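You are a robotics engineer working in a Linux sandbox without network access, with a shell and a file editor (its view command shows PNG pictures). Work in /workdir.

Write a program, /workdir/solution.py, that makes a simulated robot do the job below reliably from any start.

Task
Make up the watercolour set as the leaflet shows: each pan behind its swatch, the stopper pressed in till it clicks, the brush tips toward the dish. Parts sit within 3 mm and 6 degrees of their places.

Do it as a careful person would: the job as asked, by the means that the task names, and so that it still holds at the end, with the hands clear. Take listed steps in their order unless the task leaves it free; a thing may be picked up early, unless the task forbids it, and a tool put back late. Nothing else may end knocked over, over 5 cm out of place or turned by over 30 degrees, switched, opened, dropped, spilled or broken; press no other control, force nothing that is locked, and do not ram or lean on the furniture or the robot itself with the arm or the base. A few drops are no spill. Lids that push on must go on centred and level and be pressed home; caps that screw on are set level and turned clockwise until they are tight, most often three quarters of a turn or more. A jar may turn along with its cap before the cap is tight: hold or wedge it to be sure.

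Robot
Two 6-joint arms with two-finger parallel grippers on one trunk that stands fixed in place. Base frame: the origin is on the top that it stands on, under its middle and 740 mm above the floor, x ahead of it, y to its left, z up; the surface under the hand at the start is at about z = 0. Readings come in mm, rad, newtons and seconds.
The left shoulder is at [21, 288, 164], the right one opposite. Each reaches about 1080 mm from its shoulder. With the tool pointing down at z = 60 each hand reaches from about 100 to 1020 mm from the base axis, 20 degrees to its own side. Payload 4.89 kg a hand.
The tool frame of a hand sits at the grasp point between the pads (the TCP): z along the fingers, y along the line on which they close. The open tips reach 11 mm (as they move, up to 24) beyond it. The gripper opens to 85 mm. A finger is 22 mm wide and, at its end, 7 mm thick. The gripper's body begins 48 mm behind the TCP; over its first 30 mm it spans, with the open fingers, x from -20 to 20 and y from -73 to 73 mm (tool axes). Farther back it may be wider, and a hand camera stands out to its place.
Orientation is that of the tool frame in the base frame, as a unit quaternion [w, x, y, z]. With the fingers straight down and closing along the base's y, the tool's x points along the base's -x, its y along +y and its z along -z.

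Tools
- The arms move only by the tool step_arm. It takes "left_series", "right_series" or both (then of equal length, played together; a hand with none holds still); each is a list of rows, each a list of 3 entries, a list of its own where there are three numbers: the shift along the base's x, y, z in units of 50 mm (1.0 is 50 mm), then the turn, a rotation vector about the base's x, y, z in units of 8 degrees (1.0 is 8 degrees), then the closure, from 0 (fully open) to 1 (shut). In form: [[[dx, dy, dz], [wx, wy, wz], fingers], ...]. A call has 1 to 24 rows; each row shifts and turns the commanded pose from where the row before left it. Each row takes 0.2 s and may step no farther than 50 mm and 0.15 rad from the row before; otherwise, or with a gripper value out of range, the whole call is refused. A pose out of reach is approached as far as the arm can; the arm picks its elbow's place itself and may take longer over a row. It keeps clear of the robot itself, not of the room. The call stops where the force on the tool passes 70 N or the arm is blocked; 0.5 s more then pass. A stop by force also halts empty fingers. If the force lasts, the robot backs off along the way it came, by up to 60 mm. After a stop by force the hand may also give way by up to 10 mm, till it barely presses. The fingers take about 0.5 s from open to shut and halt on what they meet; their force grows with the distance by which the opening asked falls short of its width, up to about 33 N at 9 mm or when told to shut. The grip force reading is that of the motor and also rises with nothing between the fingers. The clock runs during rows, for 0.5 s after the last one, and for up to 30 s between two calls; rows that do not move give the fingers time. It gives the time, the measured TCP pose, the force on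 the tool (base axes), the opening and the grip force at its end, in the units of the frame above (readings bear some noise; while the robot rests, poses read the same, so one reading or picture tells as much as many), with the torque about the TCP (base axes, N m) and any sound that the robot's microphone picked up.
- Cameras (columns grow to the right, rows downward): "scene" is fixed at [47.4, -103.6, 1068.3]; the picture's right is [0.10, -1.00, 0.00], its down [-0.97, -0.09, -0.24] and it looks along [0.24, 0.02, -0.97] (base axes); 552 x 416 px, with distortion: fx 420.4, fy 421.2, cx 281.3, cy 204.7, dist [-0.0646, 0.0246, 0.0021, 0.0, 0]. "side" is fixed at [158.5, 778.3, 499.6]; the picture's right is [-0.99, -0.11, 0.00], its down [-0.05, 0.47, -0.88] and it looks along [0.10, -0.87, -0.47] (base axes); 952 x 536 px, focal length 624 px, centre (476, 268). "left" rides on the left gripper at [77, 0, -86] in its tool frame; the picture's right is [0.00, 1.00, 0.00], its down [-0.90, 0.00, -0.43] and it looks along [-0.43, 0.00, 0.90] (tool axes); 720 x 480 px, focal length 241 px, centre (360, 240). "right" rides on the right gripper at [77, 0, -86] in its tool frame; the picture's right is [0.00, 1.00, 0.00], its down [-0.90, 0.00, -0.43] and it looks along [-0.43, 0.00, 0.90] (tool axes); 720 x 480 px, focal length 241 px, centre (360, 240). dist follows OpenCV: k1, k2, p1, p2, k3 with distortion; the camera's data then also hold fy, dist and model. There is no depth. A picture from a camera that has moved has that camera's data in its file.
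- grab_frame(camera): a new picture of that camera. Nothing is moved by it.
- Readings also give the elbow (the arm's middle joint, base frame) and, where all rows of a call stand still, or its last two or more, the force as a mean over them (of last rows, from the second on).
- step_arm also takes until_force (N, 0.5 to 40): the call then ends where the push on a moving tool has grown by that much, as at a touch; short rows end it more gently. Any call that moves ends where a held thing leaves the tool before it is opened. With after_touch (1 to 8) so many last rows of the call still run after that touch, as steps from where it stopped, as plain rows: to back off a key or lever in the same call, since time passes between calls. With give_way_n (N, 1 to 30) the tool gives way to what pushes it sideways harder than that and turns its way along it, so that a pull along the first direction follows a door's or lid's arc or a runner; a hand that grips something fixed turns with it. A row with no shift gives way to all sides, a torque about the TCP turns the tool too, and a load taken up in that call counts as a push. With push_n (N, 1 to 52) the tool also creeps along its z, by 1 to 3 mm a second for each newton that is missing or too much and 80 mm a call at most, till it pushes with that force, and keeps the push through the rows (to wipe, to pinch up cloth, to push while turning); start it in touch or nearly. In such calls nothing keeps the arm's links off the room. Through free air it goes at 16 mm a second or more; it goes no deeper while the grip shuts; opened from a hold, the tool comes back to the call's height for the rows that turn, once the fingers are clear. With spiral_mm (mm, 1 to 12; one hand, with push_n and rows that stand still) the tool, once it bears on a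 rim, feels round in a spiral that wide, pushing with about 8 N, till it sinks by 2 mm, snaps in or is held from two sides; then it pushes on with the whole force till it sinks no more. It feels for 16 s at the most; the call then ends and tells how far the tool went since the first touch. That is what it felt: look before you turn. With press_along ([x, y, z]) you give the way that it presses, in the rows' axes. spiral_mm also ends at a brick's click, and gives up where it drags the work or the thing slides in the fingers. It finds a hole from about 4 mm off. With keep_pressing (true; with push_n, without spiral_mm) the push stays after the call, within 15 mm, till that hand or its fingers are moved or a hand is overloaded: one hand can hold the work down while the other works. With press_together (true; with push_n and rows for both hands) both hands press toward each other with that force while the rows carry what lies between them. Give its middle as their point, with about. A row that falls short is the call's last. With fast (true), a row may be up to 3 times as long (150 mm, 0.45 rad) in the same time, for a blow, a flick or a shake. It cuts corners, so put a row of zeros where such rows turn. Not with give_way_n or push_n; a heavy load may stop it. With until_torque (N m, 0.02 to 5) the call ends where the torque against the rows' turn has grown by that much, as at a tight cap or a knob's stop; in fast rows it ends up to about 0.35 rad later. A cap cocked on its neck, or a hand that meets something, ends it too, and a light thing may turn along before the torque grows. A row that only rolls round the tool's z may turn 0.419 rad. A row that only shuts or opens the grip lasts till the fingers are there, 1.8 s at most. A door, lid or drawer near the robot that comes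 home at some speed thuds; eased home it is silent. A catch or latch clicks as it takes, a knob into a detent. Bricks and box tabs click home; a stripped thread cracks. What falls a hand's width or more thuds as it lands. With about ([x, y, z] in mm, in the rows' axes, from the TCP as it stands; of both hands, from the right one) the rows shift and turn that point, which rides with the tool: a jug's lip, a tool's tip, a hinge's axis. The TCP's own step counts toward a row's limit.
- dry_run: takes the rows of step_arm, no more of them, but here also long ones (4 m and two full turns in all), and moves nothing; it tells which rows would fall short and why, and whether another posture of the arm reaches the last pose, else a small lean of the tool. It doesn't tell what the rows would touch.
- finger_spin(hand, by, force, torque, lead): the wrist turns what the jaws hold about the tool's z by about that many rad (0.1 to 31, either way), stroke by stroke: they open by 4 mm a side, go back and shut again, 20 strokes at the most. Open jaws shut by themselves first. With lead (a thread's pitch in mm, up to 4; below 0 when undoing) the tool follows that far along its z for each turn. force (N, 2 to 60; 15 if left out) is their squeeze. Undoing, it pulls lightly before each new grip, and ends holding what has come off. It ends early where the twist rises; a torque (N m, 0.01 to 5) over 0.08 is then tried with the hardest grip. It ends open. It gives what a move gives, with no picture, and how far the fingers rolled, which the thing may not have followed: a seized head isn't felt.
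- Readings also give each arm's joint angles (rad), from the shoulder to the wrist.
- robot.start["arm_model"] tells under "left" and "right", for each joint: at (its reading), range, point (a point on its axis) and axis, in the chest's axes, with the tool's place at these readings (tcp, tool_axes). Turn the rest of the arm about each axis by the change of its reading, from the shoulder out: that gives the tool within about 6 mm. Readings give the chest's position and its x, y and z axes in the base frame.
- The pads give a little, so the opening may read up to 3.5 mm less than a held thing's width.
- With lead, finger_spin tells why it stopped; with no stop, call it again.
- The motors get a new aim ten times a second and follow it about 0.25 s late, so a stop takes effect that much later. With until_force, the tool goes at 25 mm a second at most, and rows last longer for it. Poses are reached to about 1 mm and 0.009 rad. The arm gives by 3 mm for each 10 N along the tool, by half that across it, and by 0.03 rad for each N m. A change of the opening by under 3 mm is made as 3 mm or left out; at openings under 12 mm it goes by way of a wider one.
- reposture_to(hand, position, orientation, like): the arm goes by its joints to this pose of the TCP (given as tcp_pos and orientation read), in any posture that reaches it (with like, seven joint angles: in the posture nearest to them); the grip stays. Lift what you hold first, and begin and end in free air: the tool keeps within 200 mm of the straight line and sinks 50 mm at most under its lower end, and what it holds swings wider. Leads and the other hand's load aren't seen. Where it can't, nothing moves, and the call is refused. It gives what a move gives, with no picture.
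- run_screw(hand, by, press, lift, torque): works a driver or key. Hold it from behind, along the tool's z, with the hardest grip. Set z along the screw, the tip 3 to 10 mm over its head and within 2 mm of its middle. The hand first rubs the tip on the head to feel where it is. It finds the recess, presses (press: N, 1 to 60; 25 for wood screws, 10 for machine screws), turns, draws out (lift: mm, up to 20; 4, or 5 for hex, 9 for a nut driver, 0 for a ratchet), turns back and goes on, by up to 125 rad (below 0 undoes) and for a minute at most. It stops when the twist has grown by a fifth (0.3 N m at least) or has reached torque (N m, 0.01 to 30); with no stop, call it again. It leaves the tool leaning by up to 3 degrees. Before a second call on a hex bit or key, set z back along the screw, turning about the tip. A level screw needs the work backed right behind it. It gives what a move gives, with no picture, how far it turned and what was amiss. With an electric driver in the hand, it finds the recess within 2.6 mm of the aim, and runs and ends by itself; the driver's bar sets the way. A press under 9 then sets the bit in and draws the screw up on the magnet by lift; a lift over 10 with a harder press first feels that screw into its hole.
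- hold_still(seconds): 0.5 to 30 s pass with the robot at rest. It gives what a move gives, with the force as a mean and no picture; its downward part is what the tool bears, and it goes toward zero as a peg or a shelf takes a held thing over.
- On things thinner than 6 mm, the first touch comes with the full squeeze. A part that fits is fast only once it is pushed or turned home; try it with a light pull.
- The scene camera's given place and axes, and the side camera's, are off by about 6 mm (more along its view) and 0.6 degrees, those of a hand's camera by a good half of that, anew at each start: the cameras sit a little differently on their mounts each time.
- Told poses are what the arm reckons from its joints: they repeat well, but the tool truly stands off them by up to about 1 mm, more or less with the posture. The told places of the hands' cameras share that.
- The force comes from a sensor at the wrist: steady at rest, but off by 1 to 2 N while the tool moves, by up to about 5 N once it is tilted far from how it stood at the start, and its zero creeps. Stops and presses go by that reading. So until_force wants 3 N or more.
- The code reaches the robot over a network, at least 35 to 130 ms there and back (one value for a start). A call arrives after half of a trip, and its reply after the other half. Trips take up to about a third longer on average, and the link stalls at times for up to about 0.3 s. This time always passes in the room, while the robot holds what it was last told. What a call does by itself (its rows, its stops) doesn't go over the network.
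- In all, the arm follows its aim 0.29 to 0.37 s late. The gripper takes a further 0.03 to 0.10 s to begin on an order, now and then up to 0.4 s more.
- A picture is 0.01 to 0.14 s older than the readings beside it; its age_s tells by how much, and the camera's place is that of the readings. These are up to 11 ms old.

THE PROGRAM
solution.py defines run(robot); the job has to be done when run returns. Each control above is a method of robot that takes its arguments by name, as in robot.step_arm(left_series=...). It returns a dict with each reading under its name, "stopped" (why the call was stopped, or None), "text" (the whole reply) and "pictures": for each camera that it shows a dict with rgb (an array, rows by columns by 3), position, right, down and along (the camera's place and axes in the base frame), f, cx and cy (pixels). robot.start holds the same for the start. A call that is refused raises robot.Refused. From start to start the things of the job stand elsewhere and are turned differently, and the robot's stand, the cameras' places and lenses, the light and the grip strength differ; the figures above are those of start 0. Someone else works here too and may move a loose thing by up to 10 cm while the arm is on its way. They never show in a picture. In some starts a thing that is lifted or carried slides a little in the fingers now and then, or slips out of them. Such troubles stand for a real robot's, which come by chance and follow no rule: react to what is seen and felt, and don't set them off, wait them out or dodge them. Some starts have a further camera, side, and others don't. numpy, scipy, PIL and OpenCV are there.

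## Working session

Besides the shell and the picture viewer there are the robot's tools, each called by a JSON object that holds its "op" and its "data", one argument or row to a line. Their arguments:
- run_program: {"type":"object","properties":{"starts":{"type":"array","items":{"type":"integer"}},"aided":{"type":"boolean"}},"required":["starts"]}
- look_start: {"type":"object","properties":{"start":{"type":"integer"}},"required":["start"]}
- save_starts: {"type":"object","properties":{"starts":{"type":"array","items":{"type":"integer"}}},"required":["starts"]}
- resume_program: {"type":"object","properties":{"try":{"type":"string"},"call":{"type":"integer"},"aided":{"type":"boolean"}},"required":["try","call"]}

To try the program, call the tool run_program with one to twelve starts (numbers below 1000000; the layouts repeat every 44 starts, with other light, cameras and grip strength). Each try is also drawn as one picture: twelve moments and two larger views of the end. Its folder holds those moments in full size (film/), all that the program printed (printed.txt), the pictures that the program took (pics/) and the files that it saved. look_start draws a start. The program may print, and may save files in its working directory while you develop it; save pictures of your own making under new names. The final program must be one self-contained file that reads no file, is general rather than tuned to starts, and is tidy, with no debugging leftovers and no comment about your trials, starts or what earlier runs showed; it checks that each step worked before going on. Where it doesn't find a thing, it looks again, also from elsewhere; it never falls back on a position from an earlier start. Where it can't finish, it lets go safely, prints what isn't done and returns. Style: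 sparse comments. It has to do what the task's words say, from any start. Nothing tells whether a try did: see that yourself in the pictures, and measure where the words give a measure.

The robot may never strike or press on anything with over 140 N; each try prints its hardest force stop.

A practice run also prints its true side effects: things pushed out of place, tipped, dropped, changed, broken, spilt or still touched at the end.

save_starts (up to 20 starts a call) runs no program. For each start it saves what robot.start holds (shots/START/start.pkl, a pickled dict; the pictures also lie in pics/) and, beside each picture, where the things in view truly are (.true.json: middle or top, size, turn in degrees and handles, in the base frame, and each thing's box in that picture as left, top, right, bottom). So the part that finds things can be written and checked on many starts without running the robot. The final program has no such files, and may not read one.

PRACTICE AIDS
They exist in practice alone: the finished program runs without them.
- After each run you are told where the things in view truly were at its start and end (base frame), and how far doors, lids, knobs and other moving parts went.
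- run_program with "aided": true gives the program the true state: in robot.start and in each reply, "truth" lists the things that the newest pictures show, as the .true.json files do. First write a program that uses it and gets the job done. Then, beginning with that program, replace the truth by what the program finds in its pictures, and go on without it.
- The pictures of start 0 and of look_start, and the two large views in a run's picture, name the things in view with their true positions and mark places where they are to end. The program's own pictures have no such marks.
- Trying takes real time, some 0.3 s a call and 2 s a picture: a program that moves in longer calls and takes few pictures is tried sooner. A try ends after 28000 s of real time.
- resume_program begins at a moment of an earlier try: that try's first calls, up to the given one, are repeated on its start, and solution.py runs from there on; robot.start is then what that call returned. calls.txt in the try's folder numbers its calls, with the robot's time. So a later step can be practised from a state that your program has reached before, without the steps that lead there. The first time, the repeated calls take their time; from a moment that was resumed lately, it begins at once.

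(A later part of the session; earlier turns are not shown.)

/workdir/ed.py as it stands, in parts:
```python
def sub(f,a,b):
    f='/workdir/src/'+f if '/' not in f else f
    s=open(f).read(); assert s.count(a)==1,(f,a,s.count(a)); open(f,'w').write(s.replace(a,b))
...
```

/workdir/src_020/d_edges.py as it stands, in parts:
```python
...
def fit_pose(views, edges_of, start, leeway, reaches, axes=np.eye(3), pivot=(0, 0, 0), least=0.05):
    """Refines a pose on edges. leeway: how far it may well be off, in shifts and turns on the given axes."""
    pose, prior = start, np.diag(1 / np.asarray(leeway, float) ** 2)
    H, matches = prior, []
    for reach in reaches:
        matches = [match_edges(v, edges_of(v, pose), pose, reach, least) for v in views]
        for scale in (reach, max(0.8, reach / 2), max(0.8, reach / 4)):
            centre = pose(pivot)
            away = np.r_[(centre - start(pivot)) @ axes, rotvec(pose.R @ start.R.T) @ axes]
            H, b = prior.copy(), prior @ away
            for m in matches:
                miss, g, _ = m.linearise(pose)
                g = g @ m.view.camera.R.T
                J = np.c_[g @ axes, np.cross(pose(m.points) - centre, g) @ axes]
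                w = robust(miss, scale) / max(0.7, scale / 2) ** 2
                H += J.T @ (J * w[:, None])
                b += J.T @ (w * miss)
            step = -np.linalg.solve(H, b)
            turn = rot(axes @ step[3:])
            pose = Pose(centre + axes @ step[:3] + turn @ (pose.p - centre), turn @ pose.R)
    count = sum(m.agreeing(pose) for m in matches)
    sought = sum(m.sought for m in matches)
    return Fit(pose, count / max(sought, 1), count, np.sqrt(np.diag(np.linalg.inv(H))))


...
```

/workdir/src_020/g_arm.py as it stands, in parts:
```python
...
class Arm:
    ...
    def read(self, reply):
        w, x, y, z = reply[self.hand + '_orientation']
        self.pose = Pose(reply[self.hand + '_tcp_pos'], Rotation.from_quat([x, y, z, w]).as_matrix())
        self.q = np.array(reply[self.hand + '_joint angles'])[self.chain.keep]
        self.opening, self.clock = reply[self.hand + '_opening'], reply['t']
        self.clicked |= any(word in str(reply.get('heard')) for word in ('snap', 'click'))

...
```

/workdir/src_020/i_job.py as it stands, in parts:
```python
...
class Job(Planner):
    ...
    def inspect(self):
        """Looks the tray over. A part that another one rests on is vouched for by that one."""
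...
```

```bash
cd /workdir && sed -n 871,1462p solution.py
```

```text
# Room to keep where it can be had: toward the two walls, the leaflet, the mast, the other arm, the shoulder, things.
COMFORT = np.array([14, 14, 6, 22, 28, 33, 0])


def block(pose, size, round_=False):
    """An upright obstacle as x, y, yaw, half sizes, corner radius and top."""
    halves = (0, 0, size[0] / 2) if round_ else (size[0] / 2, size[1] / 2, 0)
    return (*pose.p[:2], pose.yaw, *halves, pose.p[2] + size[2])


def block_gaps(spheres, blocks):
    x, y, yaw, hx, hy, radius, top = np.asarray(blocks, float).T
    dx, dy, c, s = spheres[:, :1] - x, spheres[:, 1:2] - y, np.cos(yaw), np.sin(yaw)
    side = np.hypot(np.maximum(np.abs(c * dx + s * dy) - hx, 0), np.maximum(np.abs(c * dy - s * dx) - hy, 0))
    return np.hypot(np.maximum(side - radius, 0), np.maximum(spheres[:, 2:3] - top, 0)) - spheres[:, 3:]


@dataclass(eq=False)
class Part:
    name: str
    kind: Kind
    place: Pose
    colour: np.ndarray = None
    pose: Pose = None
    placed: bool = False
    doubted: bool = True

    @property
    def fallen(self):
        return self.kind is not self.kind.upright

    def block(self):
        solid = self.solid()
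        pose = flat(*solid.mean(0)[:2], solid[:, 2].min(), self.pose.yaw)
        return block(pose, np.ptp(pose.inv()(solid), axis=0), not self.kind.period)

    def solid(self):
        return self.pose(self.kind.hull())

    def sits_right(self, pose, tray):
        off = (tray @ self.place).inv() @ pose
        turn = abs(wrap(off.yaw, self.kind.period)) if self.kind.period else 0
        return not self.fallen and norm(off.p[:2]) < 1.9 and abs(off.p[2]) < 2.5 and max(turn, off.tilt) < 0.07

    def come_to_rest(self, pose):
        """Notes how the part lies on the table once it has been let go in a pose."""
        upright = self.kind.upright
        lies = [(kind, way @ kind.frame.inv()) for kind in (upright, *upright.fallen)
                for way in upright.ways_round(pose @ self.kind.frame)]
        self.kind, pose = min(lies, key=lambda lie: round(lie[1].tilt, 2))
        self.pose = flat(*pose(self.kind.size[2] / 2 * UP)[:2], 0, pose.yaw)


class Room:
    """What is known of the table and the things on it."""

    def __init__(self):
        self.far, self.right = FAR_WALL, RIGHT_WALL
        self.tray = self.leaflet = None
        self.stand, self.tray_doubted = [], False
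        colours = 'yellow orange red pink purple blue teal green beige brown grey black'.split()
        self.parts = [Part(f'{c} pan', PAN, flat(*xy, FLOOR)) for c, xy in zip(colours, WELLS)]
        self.parts += [Part('pot', POT, flat(*POT_RECESS, FLOOR)), Part('dish', DISH, flat(*DISH_RECESS, FLOOR)),
                       Part('stopper', STOPPER, flat(*POT_RECESS, FLOOR + POT.size[2] - PLUG))]
        self.parts += [Part(f'{n} rest', REST, flat(*xy, FLOOR)) for n, xy in zip(('left', 'right'), SLOTS)]
        self.parts += [Part(f'{n} brush', BRUSH, flat(*xy, NOTCH_FLOOR)) for n, xy in zip(('back', 'front'), NOTCHES)]

    def set_tray(self, tray):
        self.tray = flat(*tray.p[:2], 0, tray.yaw)
        for part in self.parts:
            if part.placed:
                part.pose = self.tray @ part.place

    def supports(self, part):
        return [p for p in self.parts if type(p.kind.upright) is part.kind.upright.needs]

    def colour_miss(self, part, colour):
        """Above 1 where a paint is too unlike a pan's, or much more like another pan's."""
        if part.colour is None:
            return 0.0
        gaps = colour_gap(colour, np.array([p.colour for p in self.parts if p.colour is not None]))
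        return 3 * (2 * colour_gap(colour, part.colour) - gaps.min())

    def has_colour(self, part, view, pose):
        return part.fallen or self.colour_miss(part, mean_colour([view], pose(PAN.paint))) < 1

    def blocks(self, but=()):
        blocks = [block(flat(0, 0), (4000, 4000, 0))] + self.stand
        if self.tray is not None:
            blocks.append(block(self.tray, TRAY_SIZE))
        return np.array(blocks + [p.block() for p in self.parts if p.pose is not None and p not in but])

    def on_tray(self, point, margin=0):
        return (np.abs(self.tray.inv()(point)[:2]) < np.array(TRAY_SIZE[:2]) / 2 + margin).all()

    def could_lie(self, kind, pose, others):
        """Whether a pose is neither sunk into the table, the tray or other parts, nor up in the air."""
        spheres = carry(pose, kind.spheres())
        low = (spheres[:, 2] - spheres[:, 3]).min()
        if any((block_gaps(spheres, [part.block()]) < -2.9).mean() > 0.2 for part in others):
            return False
        if self.on_tray(pose.p, -10):
            return low > FLOOR - 4
        leans_on_something = block_gaps(spheres, self.blocks([p for p in self.parts if p.doubted])[1:]).min() < 3
        return low > -3 and (low < 3 and pose.tilt < 0.1 or kind is BRUSH or leans_on_something)

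    def free_spots(self, part, count):
        """Places on the bare table where a part can wait with room all round it, the best first."""
        spots = corners(range(140, 500, 20), range(-400, 401, 20), (0,))
        spheres = np.c_[spots, np.full(len(spots), max(part.kind.size) / 2)]
        clear = np.minimum(block_gaps(spheres, self.blocks([part])[1:]).min(1), self.leaflet_gaps(spheres) - 50)
        bases = cdist(spots[:, :2], [(21, 288), (21, -288), (0, 0)]) - (290, 290, 170)
        score = np.minimum(clear, 45) + 0.3 * np.minimum(bases.min(1), 0) - 0.02 * norm(spots - self.tray.p)
        chosen = []
        for i in np.argsort(-score):
            if clear[i] > 18 and len(chosen) < count and all(norm(spots[i] - p.p) > 70 for p in chosen):
                chosen.append(Pose(spots[i], self.tray.R))
        return chosen

    def add_stand(self, brush):
        self.stand += [block(brush.at_height(0) @ flat(x, 0), size)
                       for x, size in ((-20, (98, 46, 8)), (-53, (13, 46, 26)), (9, (13, 46, 26)))]

    def leaflet_gaps(self, spheres):
        """Before the leaflet is found, all the table's far part counts as leaflet."""
        leaflet, width = (flat(385, 0), 2000) if self.leaflet is None else (self.leaflet, LEAFLET_WIDTH)
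        x, y, z = leaflet.inv()(spheres[:, :3]).T
        face = np.maximum((z - 6) * math.cos(LEAFLET_SLOPE) - x * math.sin(LEAFLET_SLOPE), -x)
        outside = np.maximum([face, np.abs(y) - width / 2, z - LEAFLET_HEIGHT], 0)
        return np.hypot(np.maximum(outside[0], outside[2]), outside[1]) - spheres[:, 3]


class Space:
    """The free room of one arm, with the other arm standing still."""

    def __init__(self, room, arm, others, opening, but=(), load=None):
        self.room, self.arm, self.others, self.blocks = room, arm, others, room.blocks(but)
        self.hand = hand_spheres(opening) if load is None else np.r_[hand_spheres(opening), load]

    def spare(self, q, pose, things=8.0):
        """The room to spare, beyond a margin, toward each sort of obstacle."""
        links, hand = self.arm.chain.links(q), carry(pose, self.hand)
        moving, tip = np.r_[links[5:], hand], np.r_[links[Chain.WRIST], hand]
        x, y, _, r = moving.T
        gaps = ((y - r).min() - self.room.right, self.room.far - (x + r).max(), self.room.leaflet_gaps(tip).min(),
                gap(moving, MAST), gap(moving, self.others), gap(tip, links[Chain.SHOULDER]),
                block_gaps(tip, self.blocks).min())
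        return np.subtract(gaps, (8, 8, things + 2, 4, 12, 12, things))

    def fits(self, pose, things=8.0):
        q = self.arm.chain.inverse(pose)
        return -99.0 if q is None else self.spare(q, pose, things).min()

    def leg(self, a, b, least):
        """Poses from a to b, each a pair of joint angles and pose, by even joint motion at an even height."""
        (qa, pa), (qb, pb) = a, b
        n = max(1, math.ceil(max(norm(pb.p - pa.p) / 22, np.abs(qb - qa).max() / 0.07)))
        straight = norm(pb.p - pa.p) < 130 and norm(rotvec(pb.R @ pa.R.T)) < 0.02
        poses = [None] * n
        for i in sorted(range(n), key=lambda i: (i + 1) % 5):
            t = (i + 1) / n
            q, p = qa + t * (qb - qa), pa.p + t * (pb.p - pa.p)
            poses[i] = Pose(p, pb.R) if straight or t == 1 else self.arm.chain.forward(q)[0].at_height(p[2])
            if (self.spare(q, poses[i]) < least).any():
                return None
        return poses[(n - 1) % 2::2]

    def shaft(self, end, floor, least):
        """The stops straight above and below an end of a route, from the cruising height up, as far as it is free."""
        pose, stops = end[1], []
        first = max(pose.p[2], floor)
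        for heights in ([*np.arange(pose.p[2] + 20, first, 20), *(first + np.r_[0, 12, 30, 55, 85:400:45])],
                        np.arange(pose.p[2] - 45, floor, -45)):
            for z in heights:
                q = end[0] if z == pose.p[2] else self.arm.chain.inverse(pose.at_height(z))
                if q is None or (self.spare(q, pose.at_height(z)) < least).any():
                    break
                if z >= floor:
                    stops.append((abs(z - pose.p[2]), (q, pose.at_height(z))))
        return stops

    def crossings(self, shafts, floor):
        """The stops of ways between two shafts: first the direct ones, shortest first, then some with a detour."""
        chain, rng = self.arm.chain, np.random.default_rng(0)
        pairs = sorted(itertools.product(*shafts), key=lambda pair: np.sort([stop[0] for stop in pair]) @ (1, 2))
        pairs = [(a, b) for (_, a), (_, b) in pairs]
        yield from pairs
        for k in range(120 if pairs else 0):
            a, b = pairs[rng.integers(len(pairs))]
            q = (a[0] + b[0]) / 2
            middle = chain.forward(q)[0].shifted((100 + k) * rng.uniform(-1, 1, 3))
            detour = chain.inverse(middle.at_height(max(floor, middle.p[2])))
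            if detour is not None:
                detour[5] = q[5]
                yield a, (detour, chain.forward(detour)[0]), b

    def routes(self, start, goal, q=None, each=3):
        """Lists of legs that lead from start to goal: up as far as needed, across, and down."""
        chain = self.arm.chain
        ends = [(chain.inverse(start) if q is None else q, start), (chain.inverse(goal), goal)]
        if ends[0][0] is None or self.fits(goal, 0) < -1:
            return
        floor = CRUISE + max((self.hand[:, 3] - self.hand[:, :3] @ pose.R[2]).max() for _, pose in ends)
        for wanted in (COMFORT, 0):
            least, found = np.minimum(np.minimum(self.spare(*ends[0]), self.spare(*ends[1])) - 2, wanted), 0
            for stops in self.crossings([self.shaft(end, floor, least) for end in ends], floor):
                legs = [self.leg(a, b, np.r_[least[:-1], 0]) for a, b in zip(stops, stops[1:])]
                if None not in legs:
                    rise = [[stops[0][1]]] if norm(stops[0][1].p - start.p) > 0.1 else []
                    yield rise + legs + ([[goal]] if norm(stops[-1][1].p - goal.p) > 0.1 else [])
                    found += 1
                    if found == each:
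                        break


FULL_OPENING, PAD_GIVE = 85.2, 2.5


class Trouble(Exception):
    """A step did not come out as planned."""


class Lost(Trouble):
    """A thing was sought everywhere and not found."""


class Arm:
    """One arm: its readings, the pose that it was last told, and its camera."""

    def __init__(self, robot, hand):
        start = robot.start
        self.robot, self.hand, self.side = robot, hand, 1 if hand == 'left' else -1
        self.chain = Chain(start['arm_model'][hand], start['chest position'], start['chest axes'])
        self.mount, self.gain, self.parked, self.clicked = np.zeros(6), None, None, False
        self.read(start)
        self.aim, self.asked = self.pose, min(self.opening, FULL_OPENING)
        self.parks = [self.chain.point[0] * (1, 1, 0) + (r * math.cos(a), -self.side * r * math.sin(a), z)
                      for a, r, z in ((0.32, 390, 430), (1.66, 385, 620), (-0.8, 400, 430))]
        self.parks = [Pose(p, pointing_down(-self.side * a)) for p, a in zip(self.parks, (0, 1.3, -1.1))]

    def read(self, reply):
        w, x, y, z = reply[self.hand + '_orientation']
        self.pose = Pose(reply[self.hand + '_tcp_pos'], Rotation.from_quat([x, y, z, w]).as_matrix())
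        self.q = np.array(reply[self.hand + '_joint angles'])[self.chain.keep]
        self.opening, self.clock = reply[self.hand + '_opening'], reply['t']
        self.clicked |= any(word in str(reply.get('heard')) for word in ('snap', 'click'))

    def body(self, pose=None):
        q = self.q if pose is None else self.chain.inverse(pose)
        return np.r_[self.chain.links(q), carry(pose or self.pose, hand_spheres(FULL_OPENING))]

    def row(self, shift, turn):
        closure = float(np.clip(1 - self.asked / FULL_OPENING, 0, 1))
        return [(shift / 50).tolist(), (np.degrees(turn) / 8).tolist(), closure]

    def rows(self, poses, step, hold):
        rows = []
        for a, b in zip((self.aim, *poses), poses):
            shift, turn = b.p - a.p, rotvec(b.R @ a.R.T)
            n = max(1, math.ceil(max(norm(shift) / step, norm(turn) / 0.148)))
            rows += [self.row(shift / n, turn / n)] * n
        return rows + [self.row(np.zeros(3), np.zeros(3))] * hold

    def can_follow(self, legs):
        """Asks the robot whether the arm would get through these legs without falling short."""
        every = next(k for k in itertools.count(1) if sum(math.ceil(len(leg) / k) for leg in legs) <= 24)
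        poses = [self.aim] + [pose for leg in legs for pose in leg[(len(leg) - 1) % every::every]]
        rows = [self.row(b.p - a.p, rotvec(b.R @ a.R.T)) for a, b in zip(poses, poses[1:])]
        try:
            reply = self.robot.dry_run(**{self.hand + '_series': rows})
        except self.robot.Refused:
            return False
        return not any('fall short' in key for key in reply)

    def move(self, *poses, opening=None, step=49, hold=0, **options):
        """Runs through the poses and returns why it stopped, if it did."""
        self.asked = self.asked if opening is None else opening
        self.parked = None
        rows = self.rows(poses, step, hold)
        for i in range(0, len(rows), 24):
            try:
                reply = self.robot.step_arm(**{self.hand + '_series': rows[i:i + 24]}, **options)
            except self.robot.Refused as refusal:
                raise Trouble(f'a move was refused: {refusal}') from refusal
            self.read(reply)
            why = reply['stopped'] or next((key for key in reply if 'out of reach' in key), None)
            if why:
                self.aim = self.pose
                return why
        if poses:
            self.aim = poses[-1].shifted(0.3 * (self.pose.p - poses[-1].p))
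        return None

    def reach(self, *poses, **options):
        """A move that has to arrive."""
        stopped = self.move(*poses, **options)
        if stopped:
            raise Trouble(stopped)

    def settle(self, pose, within, tries=3):
        """Goes to a pose close by and takes out what the joints leave over."""
        self.reach(pose, step=15)
        for _ in range(tries - 1):
            miss = pose.p - self.pose.p
            if norm(miss * (1, 1, 0.4)) < within:
                break
            self.reach(Pose(self.aim.p + 0.6 * miss, pose.R))

    def picture(self, links, leaflet):
        picture = self.robot.grab_frame(camera=self.hand)['pictures'][self.hand]
        view = View(picture, self.hand, self.mount, self.opening + PAD_GIVE * (self.asked == 0), links, self.gain,
                    leaflet)
        self.gain = view.gain
        return view

    def correct_mount(self, rise):
        """Where a near picture shows the tray too high, the camera sits farther along its view than was thought."""
        self.mount = self.mount + [0, 0, 0.6 * np.clip(rise, -1, 1), 0, 0, 0]


def camera_pose(at, yaw, lean):
    """The tool pose that puts the hand's camera at a point."""
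    R = pointing_down(yaw, lean)
    return Pose(at - R @ CAMERA_AT, R)


def heading(tool):
    return math.atan2(-tool.R[0, 1], tool.R[1, 1])


def backed_off(tool, distance):
    return tool.shifted(-distance * tool.R[:, 2])


# Camera places for the left hand, as x, y, z, yaw and lean in degrees; the right hand's are mirrored.
SURVEY = [(290, 300, 310, 0, -25), (290, 290, 300, 0, 5), (290, 60, 300, 0, 5), (250, 20, 300, 0, -25),
          (300, -70, 230, 60, -8), (300, 70, 230, -80, -8)]
TABLE = (-40, -620, 680, 560)


def window_round(point, reach):
    return point[0] - reach, point[1] - reach, point[0] + reach, point[1] + reach


def in_window(pose, window):
    return ((pose.p[:2] > window[:2]) & (pose.p[:2] < window[2:])).all()


def nearest_views(views, point, count=4):
    point = np.asarray(point, float)
    return sorted((v for v in views if v.sees(point[None])[0]), key=lambda v: norm(v.C - point))[:count]


class Body:
    """Both arms in the room: moving about and looking."""

    def __init__(self, robot):
        self.arms = [Arm(robot, hand) for hand in HANDS]
        self.active, self.room = self.arms[0], Room()

    def other(self, arm):
        return self.arms[arm is self.arms[0]]

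    def travel(self, arm, goal, opening=None, but=(), load=None, step=49):
        widest = arm.opening if opening is None else max(opening, arm.opening)
        space = Space(self.room, arm, self.other(arm).body(), widest, but, load)
        legs = next(filter(arm.can_follow, space.routes(arm.pose, goal, arm.q)), None)
        if legs is None:
            raise Trouble(f'there is no free way for the {arm.hand} hand')
        for i, leg in enumerate(legs):
            arm.reach(*leg, step=step, opening=opening if i or len(legs) == 1 else None, hold=i == len(legs) - 1)

    def park(self, arm, park=0):
        """Takes an arm to one of its waiting places; the other arm makes way where it has to."""
        other = self.other(arm)
        for way in (None, *range(len(other.parks))):
            with suppress(Trouble):
                if arm.parked != park:
                    if way is not None and other.parked != way:
                        self.travel(other, other.parks[way])
                        other.parked = way
                    self.travel(arm, arm.parks[park])
                    arm.parked = park
                return
        raise Trouble(f'the {arm.hand} arm cannot get out of the way')

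    def use(self, arm, park=0):
        self.park(self.other(arm), park)
        self.active = arm

    def usable_parks(self, arm):
        """The places where the other arm can wait, its present one first, each with the room it takes."""
        other = self.other(arm)
        space = Space(self.room, other, arm.body()[:5], FULL_OPENING)
        order = sorted(range(len(other.parks)), key=lambda k: k != other.parked)
        return [(k, other.body(other.parks[k])) for k in order if space.fits(other.parks[k]) > 0]

    def look(self, arm):
        links = np.r_[arm.chain.links(arm.q)[:Chain.WRIST.start], self.other(arm).body(), MAST]
        return arm.picture(links, self.room.leaflet)

    def look_round(self):
        views = []
        for arm in (self.active, self.other(self.active)):
            self.use(arm)
            for x, y, z, yaw, lean in SURVEY:
                pose = camera_pose((x, y * arm.side, z), math.radians(yaw * arm.side), math.radians(lean))
                try:
                    self.travel(arm, pose, FULL_OPENING)
                    views.append(self.look(arm))
                except Trouble as trouble:
                    print(f'One view left out: {trouble}')
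        return views

    def look_at(self, point, distance, earlier=()):
        """A picture of a point from where it is in plain sight, and not from the side of the earlier views."""
        options = []
        for arm in self.arms:
            park, others = self.usable_parks(arm)[0]
            space = Space(self.room, arm, others, FULL_OPENING)
            for yaw, lean in itertools.product(np.arange(12) * PI / 6, np.radians([-22, -5, 12])):
                sight = rz(yaw) @ [math.sin(CAMERA_TILT + lean), 0, -math.cos(CAMERA_TILT + lean)]
                pose = camera_pose(point - distance * sight, yaw, lean)
                q = arm.chain.inverse(pose)
                if q is None or (space.spare(q, pose) < COMFORT / 2).any():
                    continue
                line = np.c_[point - np.linspace(25, distance, 12)[:, None] * sight, np.full(12, 15)]
                if min(gap(line, np.r_[others, MAST, arm.chain.links(q)[:Chain.WRIST.start]]),
                       self.room.leaflet_gaps(line).min() + 10) < 0:
                    continue
                alike = max((unit(point - v.C) @ sight for v in earlier), default=0)
                cost = np.abs(q - arm.q).max() + 2 * (arm is not self.active) + 12 * max(alike - 0.8, 0) + lean
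                options.append((cost, arm, park, pose))
        for _, arm, park, pose in sorted(options, key=lambda o: o[0])[:6]:
            try:
                self.use(arm, park)
                self.travel(arm, pose, FULL_OPENING)
                return [self.look(arm)]
            except Trouble:
                continue
        return []

    def locate_tray(self):
        """Looks round for the tray. Gives the views, and the cameras' true mounts as these show them."""
        views = []
        for _ in range(2):
            views += self.look_round()
            tray = find_tray(views)
            if tray is not None:
                tray, mounts = calibrate(views, tray, {arm.hand: arm.mount for arm in self.arms})
                self.room.set_tray(tray)
                self.room.tray_doubted = False
                return views, mounts
        raise Lost('the tray was not found')

    def survey(self):
        """Finds the tray, the cameras' true mounts, the leaflet, the walls and the parts."""
        room = self.room
        views, mounts = self.locate_tray()
        for arm in self.arms:
            arm.mount = mounts[arm.hand]
        room.leaflet = find_leaflet(views)
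        for view in views:
            view.leaflet = room.leaflet
            view.set_mount(view.mount)
        room.far, room.right = find_bounds(views)
        for part, colour in zip(room.parts, swatch_colours(views, room.tray)):
            part.colour = colour
        self.take_stock(views, TABLE, 0.5, laid_out=True)
        for part in room.parts:
            if part.kind is BRUSH and part.pose is not None and part.pose.p[2] > 0:
                room.add_stand(part.pose)

    def see_tray(self, view, near, solids=()):
        """The tray as this very picture shows it, round a point and apart from what stands in front."""
        room = self.room
        view = view.without([p.solid() for p in room.parts if p.placed] + list(solids))
        edges = tray_edges()
        edges = edges[norm(room.tray(edges[:, :3]) - near) < 170]
        for reaches in ((4, 2, 2), (10, 6, 3, 2), (20, 12, 6, 3, 2)):
            fit = fit_pose([view], lambda v, p: edges, room.tray, (3, 3, 1, 0.004, 0.004, 0.02), reaches,
                           pivot=room.tray.inv()(near))
            if fit.support > 0.7:
                break
        if fit.support < 0.62:
            room.tray_doubted = True
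            raise Trouble('the tray is not where it was')
        room.set_tray(fit.pose)
        return fit.pose

    def guesses(self, kind, views, window, laid_out):
        """Rough poses for loose things of one kind. As first laid out, they stand on the table or the brush stand."""
        room = self.room
        levels = [0.0, STAND_FLOOR] if kind is BRUSH else [0.0]
        poses = [room.tray @ p.place for p in room.parts if p.kind.upright is kind and not p.placed and not laid_out]
        wider = window + np.array([-1, -1, 1, 1]) * (max(kind.size) / 2 + 12)
        for z in levels if laid_out else (0.0, 9.0, TRAY_TOP, 28.0):
            for pose in kind.spot(views, wider, z, 30 if kind is PAN else 8):
                on_leaflet = room.leaflet is not None and room.leaflet_gaps(np.r_[pose.p[:2], 0, 0][None])[0] < 3
                if not on_leaflet and not (room.on_tray(pose.p) and (laid_out or z == 0)):
                    poses.append(pose)
        return [pose for pose in poses if in_window(pose, window)]

    def sightings(self, kind, views, window, laid_out, known):
        """Things of one kind other than the known ones, each as its quality, pose and colour."""
        room, found, distinct = self.room, [], []
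        levels = np.array([0.0, TRAY_TOP] + [p.place.p[2] for p in room.parts if p.kind.upright is kind])
        for pose in self.guesses(kind, views, window, laid_out):
            near = nearest_views(views, pose(kind.seen_at * UP))
            colour, fits = mean_colour(near, pose(kind.paint)), []
            if not laid_out and len(near) > 1:
                fit = kind.fit(near, pose, colour, kind.leeway, (5, 4, 3, 2), pose.R)
                level = levels[np.abs(levels - fit.pose.p[2]).argmin()]
                if fit.pose.tilt < 0.07 and abs(fit.pose.p[2] - level) < 2.5:
                    pose = flat(*fit.pose.p[:2], level, fit.pose.yaw)
                else:
                    fits.append((fit, 0.08))
            if pose.p[2] in levels:
                fits.append((kind.fit(near, pose, colour), 0))
            least = 0.66 if room.on_tray(pose.p) else 0.5
            found += [(fit.support - doubt, fit.pose, colour) for fit, doubt in fits
                      if fit.support - doubt > least and fit.count > 20 and room.could_lie(kind, fit.pose, known)]
        for sighting in sorted(found, key=lambda s: -s[0]):
            if all(norm(sighting[1].p[:2] - s[1].p[:2]) > 14 for s in distinct):
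                distinct.append(sighting)
        return distinct

    def take_stock(self, views, window, least=0.75, laid_out=False):
        """Brings the places of the loose parts in a window up to date, from sightings of some least quality."""
        for kind in KINDS:
            alike = [p for p in self.room.parts if p.kind.upright is kind]
            wanted = [p for p in alike if not p.placed and (p.doubted or in_window(p.pose, window))]
            if not wanted:
                continue
            found = self.sightings(kind, views, window, laid_out, [p for p in alike if p not in wanted])
            found = [sighting for sighting in found if sighting[0] > least]
            cost = np.full((len(wanted), len(found) + len(wanted)), 1.0)
            for (i, part), (j, (quality, pose, colour)) in itertools.product(enumerate(wanted), enumerate(found)):
                cost[i, j] = 0.5 * (1 - quality) + self.room.colour_miss(part, colour)
                if part.pose is not None:
                    cost[i, j] += 0.05 * min(norm(pose.p - part.pose.p) / 50, 1) - 0.1
            for i, j in zip(*linear_sum_assignment(cost)):
                part = wanted[i]
                if j < len(found):
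                    part.kind, part.pose, part.doubted = kind, found[j][1], False
                    if laid_out and kind is PAN:
                        part.colour = 0.4 * part.colour + 0.6 * found[j][2]
                elif not part.doubted:
                    part.doubted = len(nearest_views(views, part.pose(kind.size[2] * UP))) > 1

    def find_fallen(self, part, views, window):
        """Takes a part to be the best sighting of its sort on its side or upside down, if there is one."""
        upright = part.kind.upright
        known = [p for p in self.room.parts if p is not part and p.pose is not None and not p.doubted]
        found = [(quality, kind, pose) for kind in upright.fallen
                 for quality, pose, colour in self.sightings(kind, views, window, False, known)
                 if quality > 0.7 and upright.shows_top(views, pose, colour) <= 0]
        if found:
            _, kind, pose = max(found, key=lambda sighting: sighting[0])
            ways = (pose, pose @ flat(0, 0, 0, PI))
            part.pose = max(ways, key=lambda way: upright.shows_top(views, way @ kind.frame, part.colour))
            part.kind, part.doubted = kind, False

    def is_seen(self, part, views, window):
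        self.take_stock(views, window)
        if part.doubted:
            self.find_fallen(part, views, window)
        return not part.doubted

    def search(self, part):
        """Looks for a part round the place where it was last, then all over the table."""
        views = []
        if part.pose is not None:
            point = np.r_[part.pose.p[:2], 10]
            for distance in (220, 220, 290):
                views += self.look_at(point, distance, views)
                if len(views) > 1 and self.is_seen(part, views, window_round(point, 150)):
                    return
        views += self.look_round()
        if self.is_seen(part, views, TABLE):
            return
        for x, y in itertools.product((370, 220, 520, 70), (-420, -250, -85, 85, 250, 420)):
            point = np.array([x, y, 10.0])
            more = self.look_at(point, 240)
            views += more
            if more and self.is_seen(part, nearest_views(views, point, 3), window_round(point, 130)):
                return
        self.take_stock(views, TABLE, 0.55)
        if part.doubted:
            raise Lost(f'the {part.name} was not found')
```

```bash
cd /workdir && python - <<'E'
import ast,re,collections
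s=open('solution.py').read()
t=ast.parse(s)
names=collections.Counter(re.findall(r'[A-Za-z_]\w*',s))
defs=set()
for n in ast.walk(t):
    if isinstance(n,(ast.FunctionDef,ast.ClassDef)): defs.add(n.name)
    if isinstance(n,ast.Name) and isinstance(n.ctx,ast.Store): defs.add(n.id)
    if isinstance(n,ast.Attribute) and isinstance(n.ctx,ast.Store): defs.add(n.attr)
    if isinstance(n,ast.alias): defs.add((n.asname or n.name).split('.')[0])
    if isinstance(n,ast.arg): defs.add(n.arg)
print('used once:',[d for d in defs if names[d]<2])
# attributes stored but never loaded
st={n.attr for n in ast.walk(t) if isinstance(n,ast.Attribute) and isinstance(n.ctx,ast.Store)}
ld={n.attr for n in ast.walk(t) if isinstance(n,ast.Attribute) and isinstance(n.ctx,ast.Load)}
print('attr never read:',st-ld)
for c in ast.walk(t):
    if isinstance(c,ast.ClassDef):
        for b in c.body:
            if isinstance(b,ast.AnnAssign) and b.target.id not in ld: print('field never read',c.name,b.target.id)
# locals never read
for f in ast.walk(t):
    if isinstance(f,ast.FunctionDef):
        S={n.id for n in ast.walk(f) if isinstance(n,ast.Name) and isinstance(n.ctx,ast.Store)}|{a.arg for a in f.args.args}
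        L={n.id for n in ast.walk(f) if isinstance(n,ast.Name) and isinstance(n.ctx,ast.Load)}
        u=S-L-{'_','self'}
        if u: print('unused local',f.name,u)
print('long',[i for i,l in enumerate(s.split('\n'),1) if len(l)>120])
print('dbg' in s, 'open(' in s, 'pickle' in s, 'truth' in s)
E
grep -n "#" solution.py; grep -n "force\b\|moment\|spread" solution.py | cut -c1-160
```

```text
used once: ['__matmul__', '__call__', 'spread', '__post_init__']
attr never read: {'z'}
field never read Fit spread
unused local landings {'lean', 'turn'}
unused local edges {'colour'}
unused local edges {'view', 'pose'}
unused local edges {'colour', 'view', 'pose'}
unused local edges {'colour', 'pose', 'view'}
unused local edges {'colour', 'pose', 'view'}
unused local edges {'colour'}
unused local edges {'colour'}
long []
False False False False
23:# The tray: x runs from the yellow swatch toward the pot, y from the brushes toward the back row.
871:# Room to keep where it can be had: toward the two walls, the leaflet, the mast, the other arm, the shoulder, things.
1205:# Camera places for the left hand, as x, y, z, yaw and lean in degrees; the right hand's are mirrored.
512:    spread: np.ndarray
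1614:        if arm.move(tool, step=5, until_force=6) and norm(arm.pose.p - tool.p) > 1.8:
1678:            arm.move(arm.aim.shifted(-(kind.entry + 4.5) * UP), step=2, until_force=7)
1694:        arm.move(arm.aim.shifted(-(height + 3) * UP), step=4, until_force=7)
1735:        for force in (24, 38):
1737:            arm.move(tool.shifted(-18 * UP), step=1.5, until_force=force)
```

```bash
cd /workdir && grep -n "spread\|self\.z\b\|top\.z" src/*.py xdbg.py | cut -c1-170; python - <<'E'
from ed import *
import inspect; print(inspect.getsource(sub))
E
grep -n "self.force\|self.moment" src/*.py xdbg.py | cut -c1-170
```

```text
src/b_view.py:119:        self.origin, self.res, self.z = np.array([x0, y0], float), res, z
src/d_edges.py:124:    spread: np.ndarray
def sub(f,a,b):
    f='/workdir/src/'+f if '/' not in f else f
    s=open(f).read(); assert s.count(a)==1,(f,a,s.count(a)); open(f,'w').write(s.replace(a,b))

xdbg.py:28:    _read(self,reply); self.force=np.array(reply[self.hand+'_contact_force']); self.moment=np.array(reply[self.hand+'_moment'])
```

```bash
cd /workdir && python - <<'E'
from ed import *
sub('b_view.py',"self.origin, self.res, self.z = np.array([x0, y0], float), res, z","self.origin, self.res = np.array([x0, y0], float), res")
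sub('d_edges.py',"    spread: np.ndarray\n","")
sub('d_edges.py',"    H, matches = prior, []\n","")
sub('d_edges.py',"count, np.sqrt(np.diag(np.linalg.inv(H))))","count)")
sub('i_job.py',"""    except Trouble as trouble:
        print(f'Stopped: {trouble}')""","""    except Exception as trouble:
        print(f'Stopped: {trouble}')""")
E
python build.py && python -c "import solution" && grep -n -A24 "^def fit_pose" solution.py && tail -12 solution.py && grep -n "reaches" solution.py | cut -c1-150 && cp -r src src_021 && md5sum solution.py
```

```text
514:def fit_pose(views, edges_of, start, leeway, reaches, axes=np.eye(3), pivot=(0, 0, 0), least=0.05):
515-    """Refines a pose on edges. leeway: how far it may well be off, in shifts and turns on the given axes."""
516-    pose, prior = start, np.diag(1 / np.asarray(leeway, float) ** 2)
517-    for reach in reaches:
518-        matches = [match_edges(v, edges_of(v, pose), pose, reach, least) for v in views]
519-        for scale in (reach, max(0.8, reach / 2), max(0.8, reach / 4)):
520-            centre = pose(pivot)
521-            away = np.r_[(centre - start(pivot)) @ axes, rotvec(pose.R @ start.R.T) @ axes]
522-            H, b = prior.copy(), prior @ away
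523-            for m in matches:
524-                miss, g, _ = m.linearise(pose)
525-                g = g @ m.view.camera.R.T
526-                J = np.c_[g @ axes, np.cross(pose(m.points) - centre, g) @ axes]
527-                w = robust(miss, scale) / max(0.7, scale / 2) ** 2
528-                H += J.T @ (J * w[:, None])
529-                b += J.T @ (w * miss)
530-            step = -np.linalg.solve(H, b)
531-            turn = rot(axes @ step[3:])
532-            pose = Pose(centre + axes @ step[:3] + turn @ (pose.p - centre), turn @ pose.R)
533-    count = sum(m.agreeing(pose) for m in matches)
534-    sought = sum(m.sought for m in matches)
535-    return Fit(pose, count / max(sought, 1), count)
536-
537-
538-def calibrate(views, tray, mounts):
                self.park(arm)


def run(robot):
    job = Job(robot)
    try:
        job.make_up()
    except Exception as trouble:
        print(f'Stopped: {trouble}')
    job.withdraw()
    missing = [part.name for part in job.room.parts if not part.placed]
    print(f'Not done: {", ".join(missing)}.' if missing else 'The set is made up.')
514:def fit_pose(views, edges_of, start, leeway, reaches, axes=np.eye(3), pivot=(0, 0, 0), least=0.05):
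517:    for reach in reaches:
656:    def fit(self, views, pose, colour, leeway=ON_TABLE, reaches=(4, 3, 2), axes=np.eye(3)):
657:        return fit_pose(views, lambda v, p: self.edges(v, p, colour), pose, leeway, reaches, axes, self.grip)
1348:        for reaches in ((4, 2, 2), (10, 6, 3, 2), (20, 12, 6, 3, 2)):
1349:            fit = fit_pose([view], lambda v, p: edges, room.tray, (3, 3, 1, 0.004, 0.004, 0.02), reaches,
1597:        fit = kind.fit([view], was, part.colour, reaches=(6, 3, 2))
4959aa94065c8cdec6c23b3306bf8a6e  solution.py
```

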